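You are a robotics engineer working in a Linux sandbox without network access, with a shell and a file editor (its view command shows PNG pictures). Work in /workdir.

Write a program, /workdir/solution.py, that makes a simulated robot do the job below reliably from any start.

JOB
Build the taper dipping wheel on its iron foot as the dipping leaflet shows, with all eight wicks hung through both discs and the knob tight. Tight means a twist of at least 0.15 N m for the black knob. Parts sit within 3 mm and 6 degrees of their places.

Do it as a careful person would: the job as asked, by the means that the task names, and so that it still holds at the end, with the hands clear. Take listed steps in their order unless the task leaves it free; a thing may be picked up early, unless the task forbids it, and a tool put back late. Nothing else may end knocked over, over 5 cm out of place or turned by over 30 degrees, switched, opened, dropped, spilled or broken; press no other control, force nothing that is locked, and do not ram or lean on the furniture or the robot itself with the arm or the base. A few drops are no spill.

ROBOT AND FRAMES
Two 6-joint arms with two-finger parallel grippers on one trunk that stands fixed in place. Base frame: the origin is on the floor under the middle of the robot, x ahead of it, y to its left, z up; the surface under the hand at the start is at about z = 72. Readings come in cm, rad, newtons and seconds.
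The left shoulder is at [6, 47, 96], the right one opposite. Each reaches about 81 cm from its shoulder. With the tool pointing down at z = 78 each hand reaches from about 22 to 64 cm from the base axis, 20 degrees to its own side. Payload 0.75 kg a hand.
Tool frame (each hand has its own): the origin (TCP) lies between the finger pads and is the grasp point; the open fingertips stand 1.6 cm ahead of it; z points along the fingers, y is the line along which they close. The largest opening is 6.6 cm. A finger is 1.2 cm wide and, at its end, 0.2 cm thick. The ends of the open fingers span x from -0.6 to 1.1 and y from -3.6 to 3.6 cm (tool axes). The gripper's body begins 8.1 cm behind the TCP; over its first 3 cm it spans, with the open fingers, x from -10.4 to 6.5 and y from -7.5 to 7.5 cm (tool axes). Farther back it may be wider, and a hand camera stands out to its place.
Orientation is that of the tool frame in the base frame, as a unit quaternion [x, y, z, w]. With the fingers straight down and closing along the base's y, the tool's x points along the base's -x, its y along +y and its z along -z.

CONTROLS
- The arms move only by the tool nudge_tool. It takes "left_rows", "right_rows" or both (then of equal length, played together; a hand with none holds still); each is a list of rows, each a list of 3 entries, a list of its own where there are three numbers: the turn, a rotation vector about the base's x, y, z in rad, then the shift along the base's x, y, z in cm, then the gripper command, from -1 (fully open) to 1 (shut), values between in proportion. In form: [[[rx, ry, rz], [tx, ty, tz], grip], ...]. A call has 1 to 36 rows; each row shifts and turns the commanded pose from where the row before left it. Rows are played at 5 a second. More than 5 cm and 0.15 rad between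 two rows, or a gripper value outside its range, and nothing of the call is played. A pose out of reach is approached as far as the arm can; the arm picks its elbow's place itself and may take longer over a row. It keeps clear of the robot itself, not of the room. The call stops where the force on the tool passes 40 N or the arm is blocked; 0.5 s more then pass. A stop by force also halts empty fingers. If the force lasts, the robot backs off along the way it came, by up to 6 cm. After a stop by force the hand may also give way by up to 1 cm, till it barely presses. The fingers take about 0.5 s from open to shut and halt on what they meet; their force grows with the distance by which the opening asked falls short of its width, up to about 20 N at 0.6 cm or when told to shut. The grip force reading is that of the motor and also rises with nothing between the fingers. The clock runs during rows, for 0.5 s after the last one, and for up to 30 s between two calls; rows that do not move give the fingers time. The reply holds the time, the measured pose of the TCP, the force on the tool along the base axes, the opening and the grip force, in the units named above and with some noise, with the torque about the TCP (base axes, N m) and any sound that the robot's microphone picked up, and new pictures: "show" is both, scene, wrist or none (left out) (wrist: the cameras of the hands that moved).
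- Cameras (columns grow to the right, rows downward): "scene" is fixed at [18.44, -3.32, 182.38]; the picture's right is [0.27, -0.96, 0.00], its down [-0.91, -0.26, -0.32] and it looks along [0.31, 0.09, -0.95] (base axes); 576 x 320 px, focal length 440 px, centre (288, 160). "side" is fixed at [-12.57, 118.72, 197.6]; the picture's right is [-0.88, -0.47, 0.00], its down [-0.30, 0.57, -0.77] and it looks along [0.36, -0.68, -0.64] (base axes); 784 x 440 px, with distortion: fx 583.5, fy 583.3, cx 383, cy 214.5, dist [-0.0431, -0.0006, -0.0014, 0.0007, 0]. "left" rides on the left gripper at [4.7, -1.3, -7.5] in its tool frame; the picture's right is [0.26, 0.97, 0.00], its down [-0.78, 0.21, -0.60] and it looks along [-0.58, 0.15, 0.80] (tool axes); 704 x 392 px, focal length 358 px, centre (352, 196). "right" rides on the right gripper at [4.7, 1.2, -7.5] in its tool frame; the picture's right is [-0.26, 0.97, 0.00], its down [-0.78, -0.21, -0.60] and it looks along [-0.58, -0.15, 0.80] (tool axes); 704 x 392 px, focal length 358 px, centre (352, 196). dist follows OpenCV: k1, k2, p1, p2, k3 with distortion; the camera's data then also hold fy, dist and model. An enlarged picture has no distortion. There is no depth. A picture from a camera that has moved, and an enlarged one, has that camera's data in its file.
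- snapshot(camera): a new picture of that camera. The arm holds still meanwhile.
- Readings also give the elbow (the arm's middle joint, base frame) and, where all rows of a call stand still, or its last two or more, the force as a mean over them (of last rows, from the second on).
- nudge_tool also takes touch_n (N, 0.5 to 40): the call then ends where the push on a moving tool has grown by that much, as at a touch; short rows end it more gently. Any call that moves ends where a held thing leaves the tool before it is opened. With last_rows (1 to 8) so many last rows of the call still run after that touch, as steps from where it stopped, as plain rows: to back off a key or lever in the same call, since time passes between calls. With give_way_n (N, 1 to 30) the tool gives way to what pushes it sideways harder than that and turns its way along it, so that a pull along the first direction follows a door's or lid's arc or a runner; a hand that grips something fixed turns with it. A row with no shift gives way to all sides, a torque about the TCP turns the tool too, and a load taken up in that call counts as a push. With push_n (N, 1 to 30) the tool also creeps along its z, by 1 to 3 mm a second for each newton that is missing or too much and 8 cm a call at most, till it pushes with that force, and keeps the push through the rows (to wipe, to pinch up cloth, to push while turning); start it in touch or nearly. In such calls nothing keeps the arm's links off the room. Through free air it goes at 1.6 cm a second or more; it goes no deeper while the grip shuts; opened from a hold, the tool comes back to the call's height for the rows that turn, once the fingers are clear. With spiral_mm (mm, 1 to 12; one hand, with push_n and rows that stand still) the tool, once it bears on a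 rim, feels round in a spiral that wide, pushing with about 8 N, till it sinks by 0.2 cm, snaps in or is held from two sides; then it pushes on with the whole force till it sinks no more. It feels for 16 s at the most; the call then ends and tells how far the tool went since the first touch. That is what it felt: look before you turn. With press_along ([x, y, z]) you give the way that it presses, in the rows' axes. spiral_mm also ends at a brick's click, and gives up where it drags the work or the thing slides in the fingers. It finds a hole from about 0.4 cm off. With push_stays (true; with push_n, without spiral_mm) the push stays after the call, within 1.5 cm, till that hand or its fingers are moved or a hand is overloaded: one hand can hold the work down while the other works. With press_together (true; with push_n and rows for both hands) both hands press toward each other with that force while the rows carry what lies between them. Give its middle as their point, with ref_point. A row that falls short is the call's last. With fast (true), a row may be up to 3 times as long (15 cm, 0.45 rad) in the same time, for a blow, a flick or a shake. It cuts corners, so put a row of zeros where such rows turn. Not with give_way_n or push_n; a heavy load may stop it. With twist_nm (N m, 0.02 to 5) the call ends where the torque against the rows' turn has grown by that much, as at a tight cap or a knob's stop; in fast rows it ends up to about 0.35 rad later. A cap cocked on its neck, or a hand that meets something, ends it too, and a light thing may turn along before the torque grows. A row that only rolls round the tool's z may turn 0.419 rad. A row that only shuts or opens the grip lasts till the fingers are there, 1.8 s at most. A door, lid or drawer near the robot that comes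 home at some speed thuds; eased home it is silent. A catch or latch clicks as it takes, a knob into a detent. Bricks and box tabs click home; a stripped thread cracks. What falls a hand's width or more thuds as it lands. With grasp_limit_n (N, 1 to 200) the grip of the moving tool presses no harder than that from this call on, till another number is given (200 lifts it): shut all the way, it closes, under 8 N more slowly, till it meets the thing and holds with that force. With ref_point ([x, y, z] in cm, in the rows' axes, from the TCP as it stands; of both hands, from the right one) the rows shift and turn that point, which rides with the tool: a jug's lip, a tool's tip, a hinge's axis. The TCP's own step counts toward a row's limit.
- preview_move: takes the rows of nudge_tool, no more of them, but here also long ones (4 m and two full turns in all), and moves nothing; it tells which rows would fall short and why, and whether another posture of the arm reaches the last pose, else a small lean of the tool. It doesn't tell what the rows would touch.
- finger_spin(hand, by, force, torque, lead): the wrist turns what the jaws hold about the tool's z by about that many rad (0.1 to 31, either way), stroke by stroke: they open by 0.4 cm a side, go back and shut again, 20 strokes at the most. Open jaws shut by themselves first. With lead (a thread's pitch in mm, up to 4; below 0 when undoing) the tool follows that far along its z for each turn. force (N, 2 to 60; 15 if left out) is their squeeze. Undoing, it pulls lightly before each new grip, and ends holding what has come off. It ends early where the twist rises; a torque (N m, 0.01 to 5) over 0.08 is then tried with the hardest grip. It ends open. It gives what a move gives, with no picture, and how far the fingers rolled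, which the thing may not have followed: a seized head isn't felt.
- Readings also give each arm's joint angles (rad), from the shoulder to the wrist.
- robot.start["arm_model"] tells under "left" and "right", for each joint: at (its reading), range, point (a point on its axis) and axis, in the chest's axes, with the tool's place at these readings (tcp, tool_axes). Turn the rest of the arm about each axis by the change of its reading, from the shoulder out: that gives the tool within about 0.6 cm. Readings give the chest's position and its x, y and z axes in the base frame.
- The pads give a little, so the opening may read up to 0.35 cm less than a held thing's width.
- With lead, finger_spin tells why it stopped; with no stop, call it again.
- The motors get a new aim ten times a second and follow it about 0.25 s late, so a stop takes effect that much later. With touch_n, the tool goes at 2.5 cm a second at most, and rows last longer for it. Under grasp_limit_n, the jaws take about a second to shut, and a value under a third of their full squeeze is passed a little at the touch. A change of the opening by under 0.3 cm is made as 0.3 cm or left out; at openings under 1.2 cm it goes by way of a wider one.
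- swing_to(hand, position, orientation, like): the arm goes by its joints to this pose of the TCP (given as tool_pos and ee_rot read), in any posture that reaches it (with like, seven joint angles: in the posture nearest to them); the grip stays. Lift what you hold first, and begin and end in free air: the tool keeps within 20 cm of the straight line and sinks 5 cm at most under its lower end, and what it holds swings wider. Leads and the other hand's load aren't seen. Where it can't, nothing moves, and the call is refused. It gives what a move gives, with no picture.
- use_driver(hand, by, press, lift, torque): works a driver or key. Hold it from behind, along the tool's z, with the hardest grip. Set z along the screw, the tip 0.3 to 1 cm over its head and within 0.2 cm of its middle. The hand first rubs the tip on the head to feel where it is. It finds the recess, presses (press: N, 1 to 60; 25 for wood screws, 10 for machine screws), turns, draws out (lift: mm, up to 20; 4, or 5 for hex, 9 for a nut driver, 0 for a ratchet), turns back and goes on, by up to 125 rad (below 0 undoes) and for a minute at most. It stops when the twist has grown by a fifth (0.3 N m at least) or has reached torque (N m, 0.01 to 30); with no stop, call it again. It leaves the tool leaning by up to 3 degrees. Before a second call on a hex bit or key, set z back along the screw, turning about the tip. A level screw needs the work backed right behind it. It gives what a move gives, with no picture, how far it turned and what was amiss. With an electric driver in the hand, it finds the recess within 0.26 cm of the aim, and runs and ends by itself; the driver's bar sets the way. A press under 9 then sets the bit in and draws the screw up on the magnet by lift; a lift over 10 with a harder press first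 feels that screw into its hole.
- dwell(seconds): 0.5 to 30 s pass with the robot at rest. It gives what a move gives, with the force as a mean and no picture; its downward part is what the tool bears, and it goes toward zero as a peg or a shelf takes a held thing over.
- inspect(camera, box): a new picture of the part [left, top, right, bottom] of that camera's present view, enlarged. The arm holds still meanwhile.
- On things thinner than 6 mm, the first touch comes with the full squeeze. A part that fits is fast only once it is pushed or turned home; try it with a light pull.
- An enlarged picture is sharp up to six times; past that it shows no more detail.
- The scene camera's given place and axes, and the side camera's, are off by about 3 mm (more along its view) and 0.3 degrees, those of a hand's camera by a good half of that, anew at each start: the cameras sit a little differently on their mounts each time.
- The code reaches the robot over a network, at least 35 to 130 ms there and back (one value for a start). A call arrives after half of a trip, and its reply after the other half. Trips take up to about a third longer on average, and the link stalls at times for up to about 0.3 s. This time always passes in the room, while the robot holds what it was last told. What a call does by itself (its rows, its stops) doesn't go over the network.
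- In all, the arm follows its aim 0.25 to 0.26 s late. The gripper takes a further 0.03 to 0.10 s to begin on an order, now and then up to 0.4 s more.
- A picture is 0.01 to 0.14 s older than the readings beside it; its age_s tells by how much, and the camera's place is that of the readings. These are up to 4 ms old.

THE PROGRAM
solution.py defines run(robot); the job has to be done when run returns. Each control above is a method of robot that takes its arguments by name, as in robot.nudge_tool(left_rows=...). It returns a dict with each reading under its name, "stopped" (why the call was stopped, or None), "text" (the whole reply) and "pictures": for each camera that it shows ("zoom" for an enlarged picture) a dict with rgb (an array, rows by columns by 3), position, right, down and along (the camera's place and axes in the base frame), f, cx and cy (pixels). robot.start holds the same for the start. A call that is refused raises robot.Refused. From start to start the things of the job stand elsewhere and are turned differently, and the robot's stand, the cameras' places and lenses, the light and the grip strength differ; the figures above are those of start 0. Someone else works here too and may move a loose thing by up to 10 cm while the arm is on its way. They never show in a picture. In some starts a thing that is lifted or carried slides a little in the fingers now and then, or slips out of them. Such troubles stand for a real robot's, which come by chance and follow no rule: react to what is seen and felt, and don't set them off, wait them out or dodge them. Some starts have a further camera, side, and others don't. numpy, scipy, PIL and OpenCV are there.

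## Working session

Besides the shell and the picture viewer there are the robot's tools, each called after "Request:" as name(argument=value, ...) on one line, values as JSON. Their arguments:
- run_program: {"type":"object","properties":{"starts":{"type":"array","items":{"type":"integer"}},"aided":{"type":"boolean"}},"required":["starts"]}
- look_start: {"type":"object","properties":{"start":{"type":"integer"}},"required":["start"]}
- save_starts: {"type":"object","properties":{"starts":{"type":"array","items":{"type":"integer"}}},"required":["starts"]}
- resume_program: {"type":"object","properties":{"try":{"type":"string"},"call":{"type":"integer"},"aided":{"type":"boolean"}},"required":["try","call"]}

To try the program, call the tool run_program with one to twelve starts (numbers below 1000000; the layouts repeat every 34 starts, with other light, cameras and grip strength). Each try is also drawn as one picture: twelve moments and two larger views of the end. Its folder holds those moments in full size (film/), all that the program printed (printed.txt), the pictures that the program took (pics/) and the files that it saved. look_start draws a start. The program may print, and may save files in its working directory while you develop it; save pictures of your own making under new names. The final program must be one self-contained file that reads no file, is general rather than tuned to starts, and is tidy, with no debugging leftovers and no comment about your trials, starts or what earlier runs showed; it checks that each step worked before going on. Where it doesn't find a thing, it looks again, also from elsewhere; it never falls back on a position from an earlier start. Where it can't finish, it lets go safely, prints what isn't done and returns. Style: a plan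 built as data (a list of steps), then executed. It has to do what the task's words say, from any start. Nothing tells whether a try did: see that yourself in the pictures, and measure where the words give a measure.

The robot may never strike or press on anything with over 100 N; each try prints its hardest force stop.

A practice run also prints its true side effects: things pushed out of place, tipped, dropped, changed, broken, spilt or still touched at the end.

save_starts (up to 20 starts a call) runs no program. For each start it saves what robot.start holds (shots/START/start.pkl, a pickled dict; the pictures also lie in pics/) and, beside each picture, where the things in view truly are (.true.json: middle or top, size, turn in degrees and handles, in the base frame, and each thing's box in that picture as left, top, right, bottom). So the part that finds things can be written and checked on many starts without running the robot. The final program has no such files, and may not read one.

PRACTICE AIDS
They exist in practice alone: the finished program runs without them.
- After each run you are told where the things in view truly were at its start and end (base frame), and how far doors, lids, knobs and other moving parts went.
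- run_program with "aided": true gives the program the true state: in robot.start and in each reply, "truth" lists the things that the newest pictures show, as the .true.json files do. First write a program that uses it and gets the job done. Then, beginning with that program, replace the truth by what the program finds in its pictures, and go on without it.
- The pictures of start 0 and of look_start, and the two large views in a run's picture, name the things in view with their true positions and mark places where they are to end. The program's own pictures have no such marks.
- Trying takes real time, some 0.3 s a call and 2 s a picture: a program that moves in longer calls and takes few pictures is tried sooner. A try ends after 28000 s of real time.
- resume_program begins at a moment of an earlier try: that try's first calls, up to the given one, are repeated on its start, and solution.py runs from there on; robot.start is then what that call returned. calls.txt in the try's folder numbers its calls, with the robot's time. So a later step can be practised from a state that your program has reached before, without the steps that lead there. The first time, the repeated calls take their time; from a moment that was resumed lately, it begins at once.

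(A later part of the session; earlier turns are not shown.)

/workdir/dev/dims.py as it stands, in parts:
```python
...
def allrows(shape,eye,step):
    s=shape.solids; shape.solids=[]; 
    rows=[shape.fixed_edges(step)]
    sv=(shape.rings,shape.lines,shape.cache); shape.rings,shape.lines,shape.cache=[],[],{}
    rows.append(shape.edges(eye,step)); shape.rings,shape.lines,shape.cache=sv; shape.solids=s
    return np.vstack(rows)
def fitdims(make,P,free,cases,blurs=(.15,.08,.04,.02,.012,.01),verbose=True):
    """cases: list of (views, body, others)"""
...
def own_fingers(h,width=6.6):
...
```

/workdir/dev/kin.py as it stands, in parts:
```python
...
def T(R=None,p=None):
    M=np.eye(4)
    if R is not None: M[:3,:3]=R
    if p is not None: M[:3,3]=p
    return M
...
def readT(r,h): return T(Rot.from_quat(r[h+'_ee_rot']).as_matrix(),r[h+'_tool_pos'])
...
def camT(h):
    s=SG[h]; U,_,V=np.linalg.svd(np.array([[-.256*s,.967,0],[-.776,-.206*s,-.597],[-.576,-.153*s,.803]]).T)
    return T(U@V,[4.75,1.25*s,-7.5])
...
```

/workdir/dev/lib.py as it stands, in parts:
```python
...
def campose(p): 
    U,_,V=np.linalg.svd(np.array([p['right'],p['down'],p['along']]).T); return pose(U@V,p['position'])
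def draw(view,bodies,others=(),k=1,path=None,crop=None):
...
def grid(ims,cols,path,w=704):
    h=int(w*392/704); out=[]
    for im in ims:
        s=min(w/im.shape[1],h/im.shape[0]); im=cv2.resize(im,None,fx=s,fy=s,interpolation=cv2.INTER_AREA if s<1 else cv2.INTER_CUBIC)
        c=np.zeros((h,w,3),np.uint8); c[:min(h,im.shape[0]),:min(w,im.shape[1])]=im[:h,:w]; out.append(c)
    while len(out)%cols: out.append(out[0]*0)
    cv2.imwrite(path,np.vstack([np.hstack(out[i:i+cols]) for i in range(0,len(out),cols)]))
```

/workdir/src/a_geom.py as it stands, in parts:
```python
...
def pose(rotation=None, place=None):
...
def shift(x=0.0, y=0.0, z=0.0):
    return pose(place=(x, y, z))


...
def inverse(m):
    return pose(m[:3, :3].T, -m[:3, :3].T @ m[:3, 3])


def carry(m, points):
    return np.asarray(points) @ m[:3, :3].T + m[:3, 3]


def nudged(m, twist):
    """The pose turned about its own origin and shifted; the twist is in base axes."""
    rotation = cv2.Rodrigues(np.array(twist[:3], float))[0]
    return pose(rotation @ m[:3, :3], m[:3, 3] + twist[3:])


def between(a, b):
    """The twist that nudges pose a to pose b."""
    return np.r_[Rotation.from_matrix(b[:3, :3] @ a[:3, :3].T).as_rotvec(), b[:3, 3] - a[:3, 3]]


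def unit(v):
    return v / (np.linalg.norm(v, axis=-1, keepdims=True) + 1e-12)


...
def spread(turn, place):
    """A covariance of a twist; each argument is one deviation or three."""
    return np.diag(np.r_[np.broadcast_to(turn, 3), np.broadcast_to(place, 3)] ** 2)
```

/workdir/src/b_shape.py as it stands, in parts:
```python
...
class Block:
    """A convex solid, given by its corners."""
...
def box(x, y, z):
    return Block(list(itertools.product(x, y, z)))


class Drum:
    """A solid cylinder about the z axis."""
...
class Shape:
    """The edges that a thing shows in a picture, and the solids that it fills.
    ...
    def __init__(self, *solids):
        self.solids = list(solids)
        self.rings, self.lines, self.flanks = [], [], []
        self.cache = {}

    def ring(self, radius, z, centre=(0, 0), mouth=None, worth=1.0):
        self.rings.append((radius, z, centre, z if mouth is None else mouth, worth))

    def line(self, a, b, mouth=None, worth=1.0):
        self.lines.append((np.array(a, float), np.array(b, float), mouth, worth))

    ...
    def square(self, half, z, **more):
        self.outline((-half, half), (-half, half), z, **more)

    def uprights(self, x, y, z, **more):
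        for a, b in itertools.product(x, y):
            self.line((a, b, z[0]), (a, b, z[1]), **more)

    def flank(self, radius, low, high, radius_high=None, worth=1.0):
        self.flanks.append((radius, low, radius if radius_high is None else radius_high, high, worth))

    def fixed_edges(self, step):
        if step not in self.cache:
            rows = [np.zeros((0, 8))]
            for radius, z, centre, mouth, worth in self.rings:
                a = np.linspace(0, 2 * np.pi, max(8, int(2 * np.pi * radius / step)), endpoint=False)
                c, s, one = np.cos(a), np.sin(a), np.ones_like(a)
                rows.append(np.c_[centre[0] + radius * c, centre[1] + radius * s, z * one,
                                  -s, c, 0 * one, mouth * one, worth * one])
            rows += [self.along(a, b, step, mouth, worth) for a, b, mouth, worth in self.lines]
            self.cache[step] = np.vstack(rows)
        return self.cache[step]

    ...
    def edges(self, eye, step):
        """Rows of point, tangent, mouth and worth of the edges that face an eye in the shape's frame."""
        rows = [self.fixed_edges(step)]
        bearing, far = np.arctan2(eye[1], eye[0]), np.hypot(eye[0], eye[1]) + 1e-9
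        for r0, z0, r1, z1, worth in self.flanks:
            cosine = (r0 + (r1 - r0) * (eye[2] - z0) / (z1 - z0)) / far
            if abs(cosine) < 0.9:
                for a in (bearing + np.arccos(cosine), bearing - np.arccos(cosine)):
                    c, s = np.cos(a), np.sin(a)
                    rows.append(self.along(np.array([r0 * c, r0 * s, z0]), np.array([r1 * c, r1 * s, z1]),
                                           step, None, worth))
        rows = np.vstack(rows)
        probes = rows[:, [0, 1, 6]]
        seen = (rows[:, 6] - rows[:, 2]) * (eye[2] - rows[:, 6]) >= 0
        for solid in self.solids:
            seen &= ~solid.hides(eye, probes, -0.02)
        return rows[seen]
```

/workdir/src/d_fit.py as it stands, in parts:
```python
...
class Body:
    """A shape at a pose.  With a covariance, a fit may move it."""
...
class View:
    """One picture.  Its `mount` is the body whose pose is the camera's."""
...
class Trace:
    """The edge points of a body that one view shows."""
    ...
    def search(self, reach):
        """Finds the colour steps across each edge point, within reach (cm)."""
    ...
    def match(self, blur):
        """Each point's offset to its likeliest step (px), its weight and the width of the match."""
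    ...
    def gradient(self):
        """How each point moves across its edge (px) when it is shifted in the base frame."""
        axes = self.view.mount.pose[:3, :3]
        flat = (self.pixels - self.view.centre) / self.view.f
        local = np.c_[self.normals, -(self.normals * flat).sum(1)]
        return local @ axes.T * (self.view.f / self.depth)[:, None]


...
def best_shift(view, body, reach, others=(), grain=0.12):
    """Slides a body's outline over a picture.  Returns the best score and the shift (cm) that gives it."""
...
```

View /tmp/a.png

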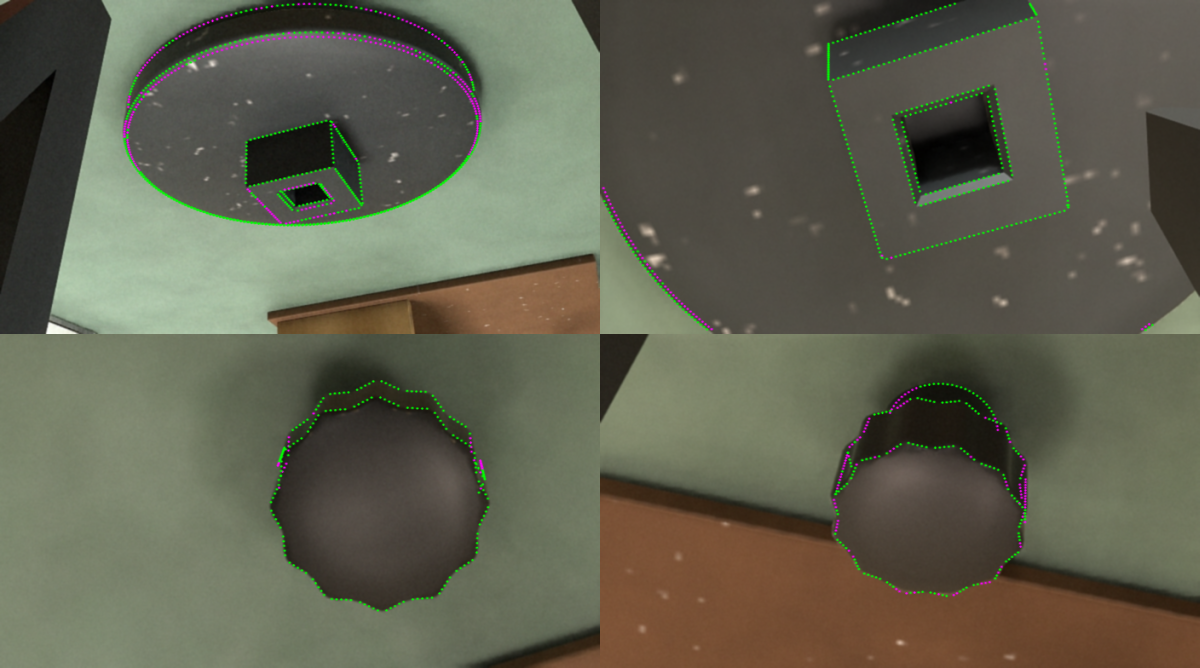

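```bash
cd /workdir; python3 - <<'EOF'
import re
s=open('src/b_shape.py').read()
s=s.replace("self.rings, self.lines, self.flanks = [], [], []","self.rings, self.lines, self.flanks, self.shoulders = [], [], [], []")
s=s.replace("""    def fixed_edges(self, step):""","""    def shoulder(self, radius, top, rounding, worth=1.0):
        self.shoulders.append((radius - rounding, top - rounding, rounding, worth))

    def fixed_edges(self, step):""")
s=s.replace("""        rows = np.vstack(rows)
        probes""","""        for radius, z, rounding, worth in self.shoulders:
            a = np.linspace(0, 2 * np.pi, max(8, int(2 * np.pi * radius / step)), endpoint=False)
            out = np.c_[np.cos(a), np.sin(a), 0 * a]
            core, tangent = radius * out + z * UP, np.cross(UP, out)
            normal = unit(np.cross(tangent, core - eye))
            normal *= np.sign(((out + UP) * normal).sum(1))[:, None]
            points = core + rounding * normal
            skyline = (normal[:, 2] > 0) & ((normal * out).sum(1) > 0)
            rows.append(np.c_[points, tangent, points[:, 2], worth + 0 * a][skyline])
        rows = np.vstack(rows)
        probes""")
open('src/b_shape.py','w').write(s)
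EOF
cat > /tmp/t4.py <<'EOF'
import sys,time; sys.path.insert(0,'/workdir/dev')
from dims import *
def foot(t,b,h,a,ai,cd,rho,Rm,tm,R0):
    s=Shape(Drum(7,0,t-rho),Drum(7-rho,t-rho,t),box((-b,b),(-b,b),(t,h))); s.ring(R0,0,worth=.3); s.shoulder(7,t,rho); s.flank(7,0,t-rho); s.square(b,h); s.square(b,t); s.square(a,h); s.square(ai,h-cd,mouth=h); s.uprights((-b,b),(-b,b),(t,h)); return s
st,out=pickle.load(open('/workdir/runs/006_start8/log.pkl','rb'))
log=pickle.load(open('/workdir/runs/003_start0/log.pkl','rb'))
pics=[list(r['pictures'].values())[0] for r in log if r['pictures']]
L=pickle.load(open('/workdir/runs/005_start0/log.pkl','rb'))
ims=[]
P=dict(t=1.45,b=1.73,h=3.45,a=0.865,ai=.74,cd=.125,rho=.25,Rm=6.9,tm=1.3,R0=7.); cases=[]
for pp,h in [(pics[8:10],'right')]+[(o['pics'],o['h']) for o in out if o['name']=='iron foot']+[([r['pictures'][r['hand']]],r['hand']) for r in L[1:6]+L[-10:] if r['pictures']]:
    m=Body(None,campose(pp[0])); vs=[View(p,m,own_fingers(h)) for p in pp]; b=Body(foot(**P),shift(47,0,72),spread(.1,1))
    s,d=best_shift(vs[0],b,3); b.pose[:3,3]+=d; fit(vs[:1],[b],0.5); fit(vs,[b],0.3); cases.append((vs,b,[]))
fitdims(foot,P,'t b a ai cd rho R0'.split(),cases,(.08,.06,.04,.03,.02,.015,.01,.01)); print(np.round([fit(c[0],[c[1]],.03).share[c[1]] for c in cases],2)); ims+=[draw(cases[i][0][j],[cases[i][1]]) for i,j in((1,1),(2,1),(0,0),(5,0))]
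grid(ims,2,'/tmp/a.png',600)
EOF
time python3 /tmp/t4.py
```

```text
{'t': (1.457, 0.002), 'b': (1.705, 0.001), 'a': (0.853, 0.001), 'ai': (0.731, 0.001), 'cd': (0.111, 0.002), 'rho': (0.477, 0.009), 'R0': (6.951, 0.3)}
[0.54 0.8  0.84 0.87 0.86 0.87 0.83 0.84 0.81 0.81 0.78 0.81 0.81 0.83 0.81 0.83 0.82 0.82]
real	0m5.715s
user	0m5.270s
sys	0m0.501s
```

View /tmp/a.png

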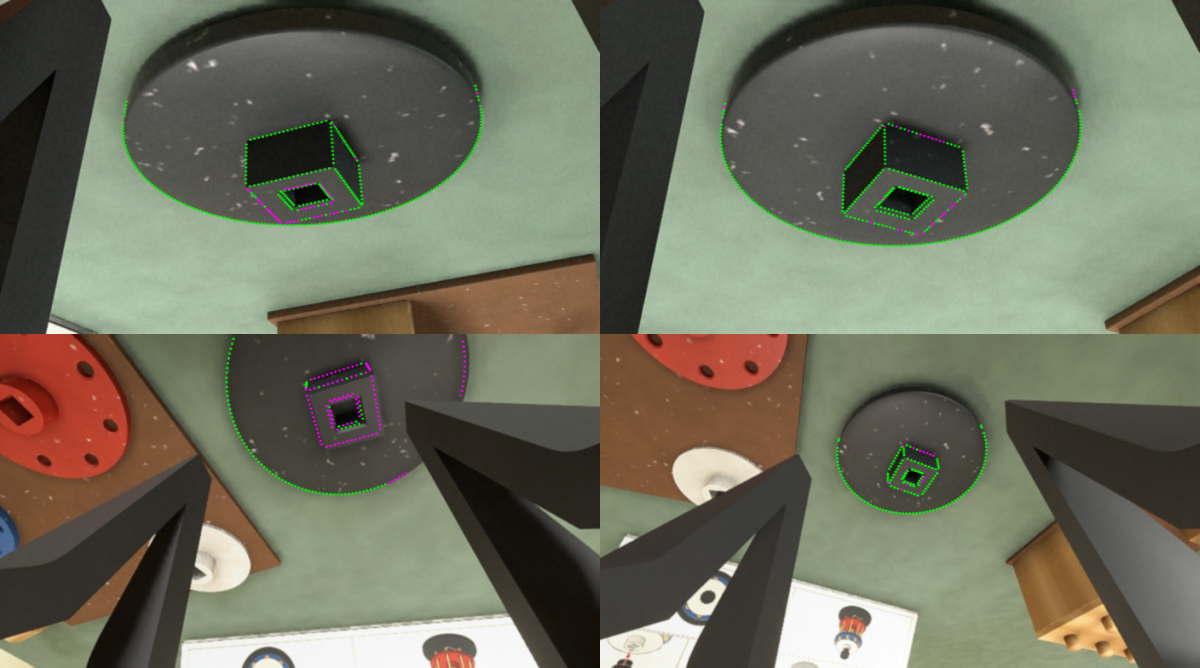

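```bash
cd /workdir; cat > /tmp/t5.py <<'EOF'
import sys,time; sys.path.insert(0,'/workdir/dev')
from dims import *
import kin
st,out=pickle.load(open('/workdir/runs/006_start8/log.pkl','rb'))
# jaws as one shape for opening w
def jaws(w,xa,xb,sa,sb,t0,st_,ds,zt=1.6):
    s=Shape(); zb=-4.0; L=zt-zb
    for sg in(-1,1):
        y=w/2
        pts={'ia':(xa,y,zt),'ib':(xb,y,zt),'oa':(xa,y+t0,zt),'ob':(xb,y+t0,zt),'IA':(xa+sa*L,y,zb),'IB':(xb-sb*L,y,zb),'OA':(xa+(sa+ds)*L,y+t0+st_*L,zb),'OB':(xb-(sb+ds)*L,y+t0+st_*L,zb)}
        pts={k:(p[0],sg*p[1],p[2]) for k,p in pts.items()}
        s.solids.append(Block(list(pts.values())))
        for a,b in(('ia','IA'),('ib','IB'),('oa','OA'),('ob','OB'),('ia','ib'),('oa','ob'),('ia','oa')): s.line(pts[a],pts[b])
    return s
from scipy.optimize import least_squares
P=dict(xa=.9,xb=-.3,sa=.33,sb=.33,t0=.2,st_=.35,ds=0.)
cases=[]
for o in out:
    r=o['r']
    if o['name']=='grip':
        W=kin.readT(r,'left'); w=r['left_gripper_width']; v=[View(o['pics'][1],Body(None,campose(o['pics'][1])))]; cov=spread(.05,1)
    elif o['name']=='own':
        h=o['h'];W=kin.readT(r,h); w=r[h+'_gripper_width']; v=[View(o['pics'][0],Body(None,campose(o['pics'][0])))]; cov=spread(.003,.15)
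    else: continue
    b=Body(jaws(w,**P),W.copy(),cov); b.w=w; b.W=W; b.name=o['name']
    s,d=best_shift(v[0],b,3 if o['name']=='grip' else .5,grain=.1); b.pose[:3,3]+=d; cases.append((v,b))
for blur in(.3,.2,.15,.1,.07,.05,.03,.02,.015,.01):
    H=np.eye(len(P))*100;g=np.zeros(len(P))
    for v,b in cases:
        b.shape=jaws(b.w,**P); fit(v,[b],2*blur); t=Trace(v[0],b); eye=carry(inverse(b.pose),v[0].eye); R0=allrows(b.shape,eye,t.step)
        from scipy.spatial import cKDTree
        idx=cKDTree(R0[:,:6]).query(t.rows[:,:6])[1]; t.search(3*blur); miss,w,width=t.match(blur); G=t.gradient(); cols=[]
        for k in P:
            R1=allrows(jaws(b.w,**{**P,k:P[k]+1e-5}),eye,t.step); cols.append((((R1[idx,:3]-R0[idx,:3])/1e-5)@b.pose[:3,:3].T*G).sum(1))
        W=np.sqrt(w)/width; A=np.c_[np.cross(t.points-b.pose[:3,3],G),G,np.array(cols).T]*W[:,None]; N=A.T@A; r=A.T@(miss*W); N[:6,:6]+=np.linalg.inv(b.cov)
        K=N[6:,:6]@np.linalg.inv(N[:6,:6]); H+=N[6:,6:]-K@N[:6,6:]; g+=r[6:]-K@r[:6]
    for k,d in zip(P,np.linalg.solve(H,g)): P[k]+=d
print({k:round(float(x),3) for k,x in P.items()})
for v,b in cases: print(b.name,b.w,round(fit(v,[b],.03).share[b],2),(inverse(b.W)@b.pose)[:3,3],Rotation.from_matrix((inverse(b.W)@b.pose)[:3,:3]).as_rotvec()/DEG)
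grid([draw(cases[i][0][0],[cases[i][1]]) for i in(0,2,3,5,10,11)],2,'/tmp/a.png',600)
EOF
time python3 /tmp/t5.py
```

```text
{'xa': 0.911, 'xb': -0.384, 'sa': 0.32, 'sb': 0.243, 't0': 0.068, 'st_': 0.303, 'ds': -0.014}
grip 6.59 0.49 [ 1.371 -3.839 -2.877] [-1.228  4.05  -0.627]
grip 6.59 0.56 [ 0.24  -0.575  0.43 ] [-0.33  -0.08  -0.166]
grip 3.3 0.69 [ 1.34  -0.385  0.787] [-6.718  8.714 -3.625]
grip 3.3 0.72 [ 0.169 -1.389 -0.908] [-5.398  6.561  0.115]
grip 0.0 0.75 [0.247 0.096 0.482] [-12.4    -9.852  -1.69 ]
own 6.55 0.56 [ 0.024 -0.274 -0.045] [-3.134 -0.326 -1.876]
own 6.59 0.55 [-0.064 -0.041  0.512] [-2.012  1.826 -0.235]
own 4.96 0.34 [-0.112 -0.154  0.723] [-1.059 -0.336  0.714]
own 5.0 0.41 [-0.128 -0.429  0.457] [-0.947  0.911 -0.423]
own 3.25 0.33 [-0.18   0.38   0.399] [ 0.305 -0.668  0.151]
own 3.3 0.52 [ 0.054 -0.032  0.19 ] [ 0.901 -0.319  0.138]
own 1.66 0.67 [ 0.044 -0.119 -0.121] [-0.889  2.124 -0.042]
own 1.7 0.53 [ 0.275 -0.092 -0.417] [-0.447 -0.539  1.035]
own 0.0 0.69 [-0.023 -0.174 -0.075] [-0.213  0.706  0.709]
own 0.0 0.71 [ 0.05   0.063 -0.027] [ 0.819  1.162 -0.06 ]
real	0m5.585s
user	0m5.011s
sys	0m0.298s
```

View /tmp/a.png

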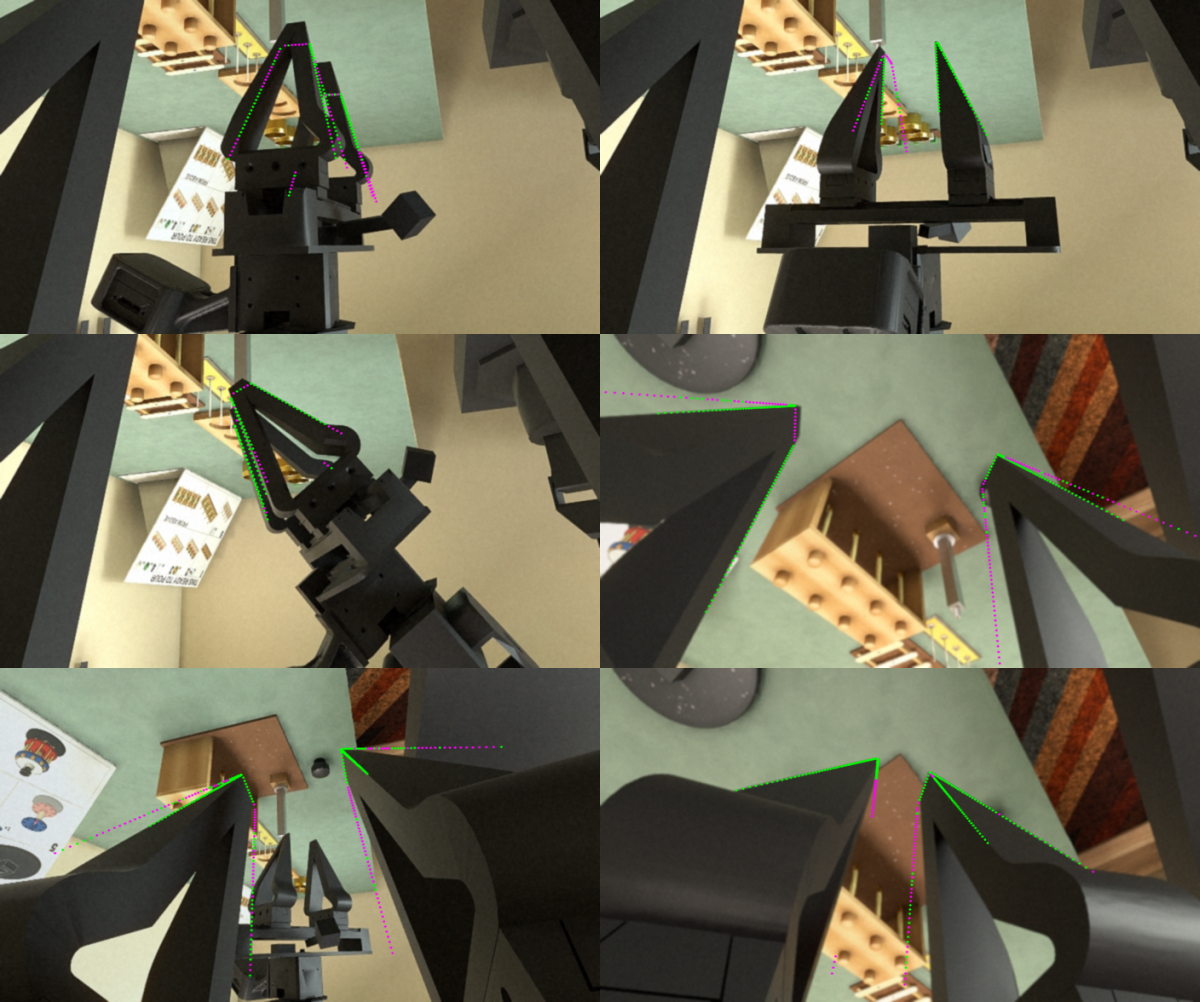

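```bash
cd /workdir
cat > /tmp/t5.py <<'EOF'
import sys,time; sys.path.insert(0,'/workdir/dev')
from dims import *
import kin
from scipy.optimize import least_squares
st,out=pickle.load(open('/workdir/runs/006_start8/log.pkl','rb'))
def corners(w,sg,xa,xb,sa,sb,t0,so,si,ds,zt,zb=-3.0):
    L=zt-zb; y=w/2
    pts={'ia':(xa,y,zt),'ib':(xb,y,zt),'oa':(xa,y+t0,zt),'ob':(xb,y+t0,zt),'IA':(xa+sa*L,y+si*L,zb),'IB':(xb-sb*L,y+si*L,zb),'OA':(xa+(sa+ds)*L,y+t0+so*L,zb),'OB':(xb-(sb+ds)*L,y+t0+so*L,zb)}
    return {k:np.array((p[0],sg*p[1],p[2])) for k,p in pts.items()}
ED=(('ia','IA'),('ib','IB'),('oa','OA'),('ob','OB'),('ia','ib'),('oa','ob'),('ia','oa'))
def jaws(w,**P):
    s=Shape()
    for sg in(-1,1):
        pts=corners(w,sg,**P); s.solids.append(Block(list(pts.values())))
        for a,b in ED: s.line(pts[a],pts[b])
    return s
P=dict(xa=.85,xb=-.35,sa=.32,sb=.32,t0=.1,so=.33,si=0.,ds=0.,zt=1.6)
own=[o for o in out if o['name']=='own' and o['r'][o['h']+'_gripper_width']>1]
grip=[o for o in out if o['name']=='grip']
mount={h:np.zeros(6) for h in('left','right')}; 
cases=[]
for o in own:
    r=o['r'];h=o['h']; cases.append([View(o['pics'][0],Body(None,kin.camT(h))),r[h+'_gripper_width'],np.eye(4),h])
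for i,o in enumerate(grip):
    r=o['r']; W=kin.readT(r,'left'); v=View(o['pics'][1],Body(None,campose(o['pics'][1]))); b=Body(jaws(r['left_gripper_width'],**P),W.copy(),spread(.03,.5))
    s,d=best_shift(v,b,1.5,grain=.1); b.pose[:3,3]+=d; fit([v],[b],.3); mount[i]=between(W,b.pose); cases.append([v,r['left_gripper_width'],W,i])
keys=list(mount); names=[k for k in P if k!='zt']
sig={k:np.r_[[.003]*3,[.15]*3] if isinstance(k,str) else np.r_[[.05]*3,[1]*3] for k in keys}
for blur in(.3,.25,.2,.15,.1,.1,.07,.07,.05,.05,.03,.03,.02,.015,.01):
    n=len(names)+6*len(keys); H=np.zeros((n,n)); g=np.zeros(n); H[:len(names),:len(names)]=np.eye(len(names))*100
    for v,w,W,k in cases:
        b=Body(jaws(w,**P),nudged(W,mount[k])); t=Trace(v,b); eye=carry(inverse(b.pose),v.eye); R0=allrows(b.shape,eye,t.step)
        from scipy.spatial import cKDTree
        idx=cKDTree(R0[:,:6]).query(t.rows[:,:6])[1]; t.search(3*blur); miss,wt,width=t.match(blur); G=t.gradient(); A=np.zeros((len(miss),n))
        for j,nm in enumerate(names):
            R1=allrows(jaws(w,**{**P,nm:P[nm]+1e-6}),eye,t.step); A[:,j]=(((R1[idx,:3]-R0[idx,:3])/1e-6)@b.pose[:3,:3].T*G).sum(1)
        j=len(names)+6*keys.index(k); A[:,j:j+6]=np.c_[np.cross(t.points-b.pose[:3,3],G),G]; Wt=np.sqrt(wt)/width; A*=Wt[:,None]; H+=A.T@A; g+=A.T@(miss*Wt)
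    for k in keys:
        j=len(names)+6*keys.index(k); H[j:j+6,j:j+6]+=np.diag(1/sig[k]**2); g[j:j+6]-=mount[k]/sig[k]**2
    d=np.linalg.solve(H,g)
    for j,nm in enumerate(names): P[nm]+=d[j]
    for k in keys: j=len(names)+6*keys.index(k); mount[k]=mount[k]+d[j:j+6]
print({k:round(float(x),3) for k,x in P.items()}); print(mount)
B=[Body(jaws(w,**P),nudged(W,mount[k])) for v,w,W,k in cases]
print([round(float(fit([c[0]],[b],.03).share[b]),2) for c,b in zip(cases,B)])
grid([draw(cases[i][0],[B[i]]) for i in(0,3,5,8,10,11)],2,'/tmp/a.png',600)
EOF
time python3 /tmp/t5.py
```

```text
{'xa': 0.911, 'xb': -0.101, 'sa': 0.312, 'sb': 0.326, 't0': 0.067, 'so': 0.39, 'si': 0.087, 'ds': -0.092, 'zt': 1.6}
{'left': array([ 0.007, -0.002,  0.007, -0.056, -0.044,  0.142]), 'right': array([ 0.   ,  0.001, -0.005, -0.017, -0.042,  0.439]), 0: array([-0.025,  0.07 ,  0.01 , -0.552, -0.637,  0.833]), 1: array([-0.071,  0.034,  0.024, -0.677, -1.617,  0.34 ]), 2: array([-0.024, -0.044,  0.001,  0.067,  2.739, -1.745]), 3: array([ 0.041,  0.026,  0.045, -0.714, -0.764,  0.106]), 4: array([ 0.165, -0.012, -0.056, -0.344, -0.284, -0.345])}
[0.7, 0.49, 0.72, 0.53, 0.74, 0.59, 0.65, 0.55, 0.51, 0.62, 0.51, 0.73, 0.68]
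real	0m4.089s
user	0m3.738s
sys	0m0.212s
```

View /tmp/a.png

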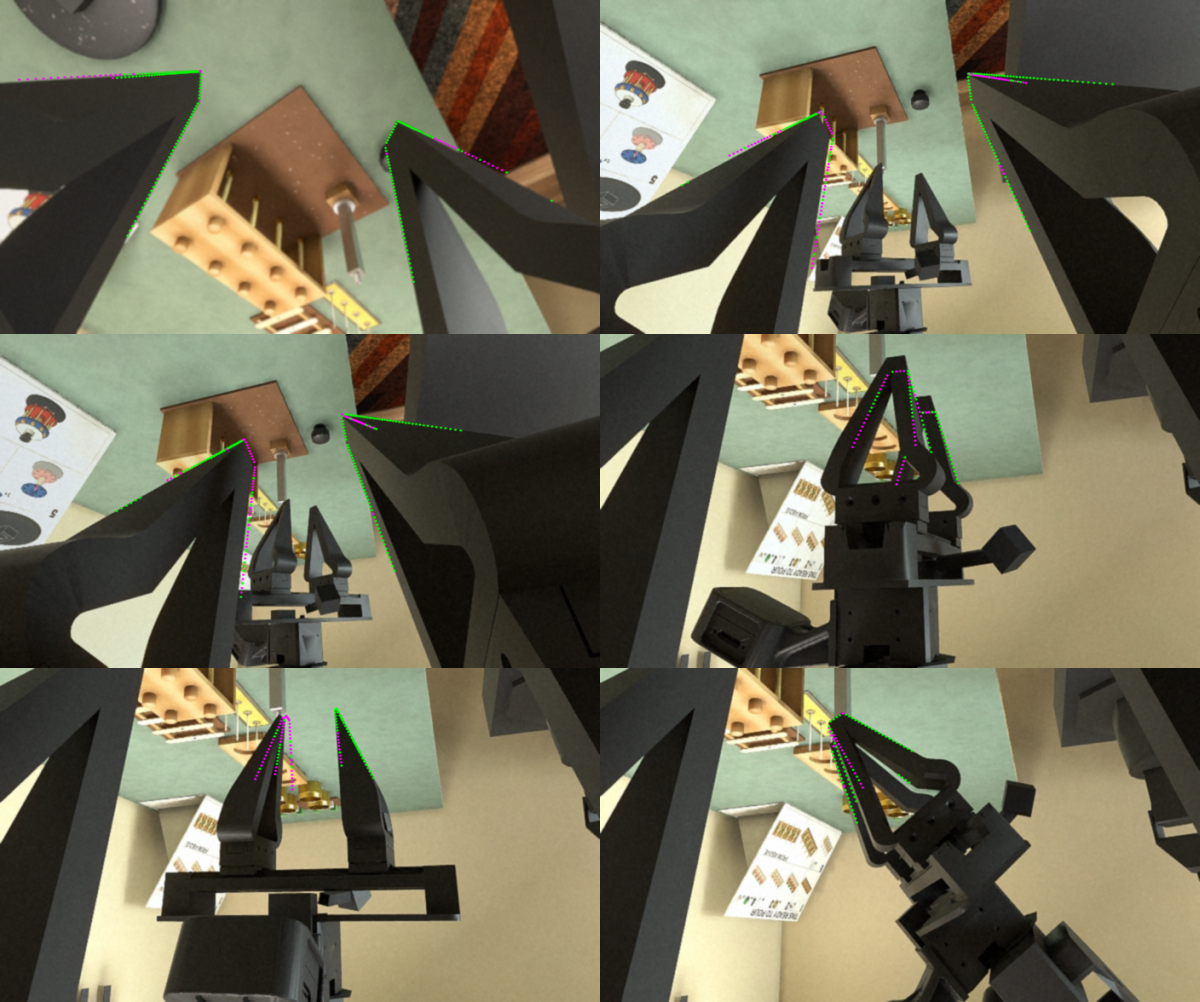

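```bash
cd /workdir; cat > /tmp/t6.py <<'EOF'
import sys,time; sys.path.insert(0,'/workdir/dev')
from dims import *
import kin
st,out=pickle.load(open('/workdir/runs/006_start8/log.pkl','rb'))
# per finger: A(x,y,z), B(x,y,z), upper slope (dx,dy), lower slope(dx,dy)
def lines(w,X):
    L=[]
    for k,sg in enumerate((-1,1)):
        x=X[10*k:10*k+10]; o=np.array([0,w/2,0]); A=x[:3]+o; B=x[3:6]+o; m=np.array([1,sg,1])
        L+=[(A*m,B*m),(A*m,(A+2.5*np.r_[x[6:8],-1])*m),(B*m,(B+4*np.r_[x[8:10],-1])*m)]
    return L
def shape(w,X):
    s=Shape()
    for a,b in lines(w,X): s.line(a,b)
    return s
X=np.tile([.91,.07,1.6,-.15,0,1.6,.22,.39,-.33,.08],2)
cases=[]
for o in out:
    h=o['h']; w=o['r'][h+'_gripper_width']
    if o['name']=='own' and w>1: cases.append([View(o['pics'][0],Body(None,kin.camT(h))),w,(8,h)])
for s in range(20):
    S=pickle.load(open(f'/workdir/shots/{s}/start.pkl','rb'))
    for h in kin.SG: cases.append([View(S['pictures'][h],Body(None,kin.camT(h))),6.6,(s,h)])
mount={c[2]:np.zeros(6) for c in cases}; keys=list(mount); sig=np.r_[[.0025]*3,[.15]*3]
for v,w,k in cases:
    if w>6.5:
        b=Body(shape(w,X),np.eye(4)); s,d=best_shift(v,b,.6,grain=.06); mount[k][3:]=d
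for blur in(.15,.1,.1,.07,.07,.05,.05,.03,.03,.02,.015,.01,.01):
    n=20+6*len(keys); H=np.zeros((n,n)); g=np.zeros(n); H[:20,:20]=np.eye(20)*30
    for v,w,k in cases:
        b=Body(shape(w,X),nudged(np.eye(4),mount[k])); t=Trace(v,b); R0=b.shape.fixed_edges(t.step)
        from scipy.spatial import cKDTree
        idx=cKDTree(R0[:,:6]).query(t.rows[:,:6])[1]; t.search(3*blur); miss,wt,width=t.match(blur); G=t.gradient(); A=np.zeros((len(miss),n))
        for j in range(20):
            R1=shape(w,X+1e-7*np.eye(20)[j]).fixed_edges(t.step); A[:,j]=(((R1[idx,:3]-R0[idx,:3])/1e-7)@b.pose[:3,:3].T*G).sum(1)
        j=20+6*keys.index(k); A[:,j:j+6]=np.c_[np.cross(t.points-b.pose[:3,3],G),G]; Wt=np.sqrt(wt)/width; A*=Wt[:,None]; H+=A.T@A; g+=A.T@(miss*Wt)
    for k in keys:
        j=20+6*keys.index(k); H[j:j+6,j:j+6]+=np.diag(1/sig**2); g[j:j+6]-=mount[k]/sig**2
    d=np.linalg.solve(H,g); X=X+d[:20]
    for k in keys: j=20+6*keys.index(k); mount[k]=mount[k]+d[j:j+6]
print(X.reshape(2,10))
for h in kin.SG:
    M=np.array([mount[k] for k in keys if k[1]==h]); print(h,M.mean(0),M.std(0))
B=[Body(shape(w,X),nudged(np.eye(4),mount[k])) for v,w,k in cases]
print([round(float(fit([c[0]],[b],.03).share[b]),2) for c,b in zip(cases,B)])
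grid([draw(cases[i][0],[B[i]]) for i in(0,3,5,6)],2,'/tmp/a.png',500)
EOF
time python3 /tmp/t6.py
```

```text
[[ 0.889  0.044  1.764 -0.11   0.015  1.683  0.19   0.478 -0.353  0.096]
 [ 0.868  0.029  1.801 -0.11  -0.016  1.684  0.194  0.468 -0.353  0.096]]
left [-0.     0.     0.002 -0.     0.007  0.001] [0.002 0.001 0.002 0.183 0.104 0.165]
right [ 0.    -0.    -0.002  0.    -0.007 -0.001] [0.001 0.001 0.002 0.158 0.109 0.16 ]
[0.96, 0.89, 0.97, 0.89, 0.91, 0.93, 0.89, 0.92, 0.94, 0.92, 0.96, 0.95, 0.97, 0.95, 0.94, 0.98, 0.96, 0.96, 0.97, 0.98, 0.98, 0.96, 0.97, 0.97, 0.97, 0.97, 0.93, 0.98, 0.93, 0.97, 0.97, 0.94, 0.98, 0.98, 0.96, 0.97, 0.98, 0.96, 0.97, 0.97, 0.97, 0.97, 0.97, 0.95, 0.95, 0.98, 0.98, 0.98]
real	0m8.769s
user	0m14.159s
sys	0m0.567s
```

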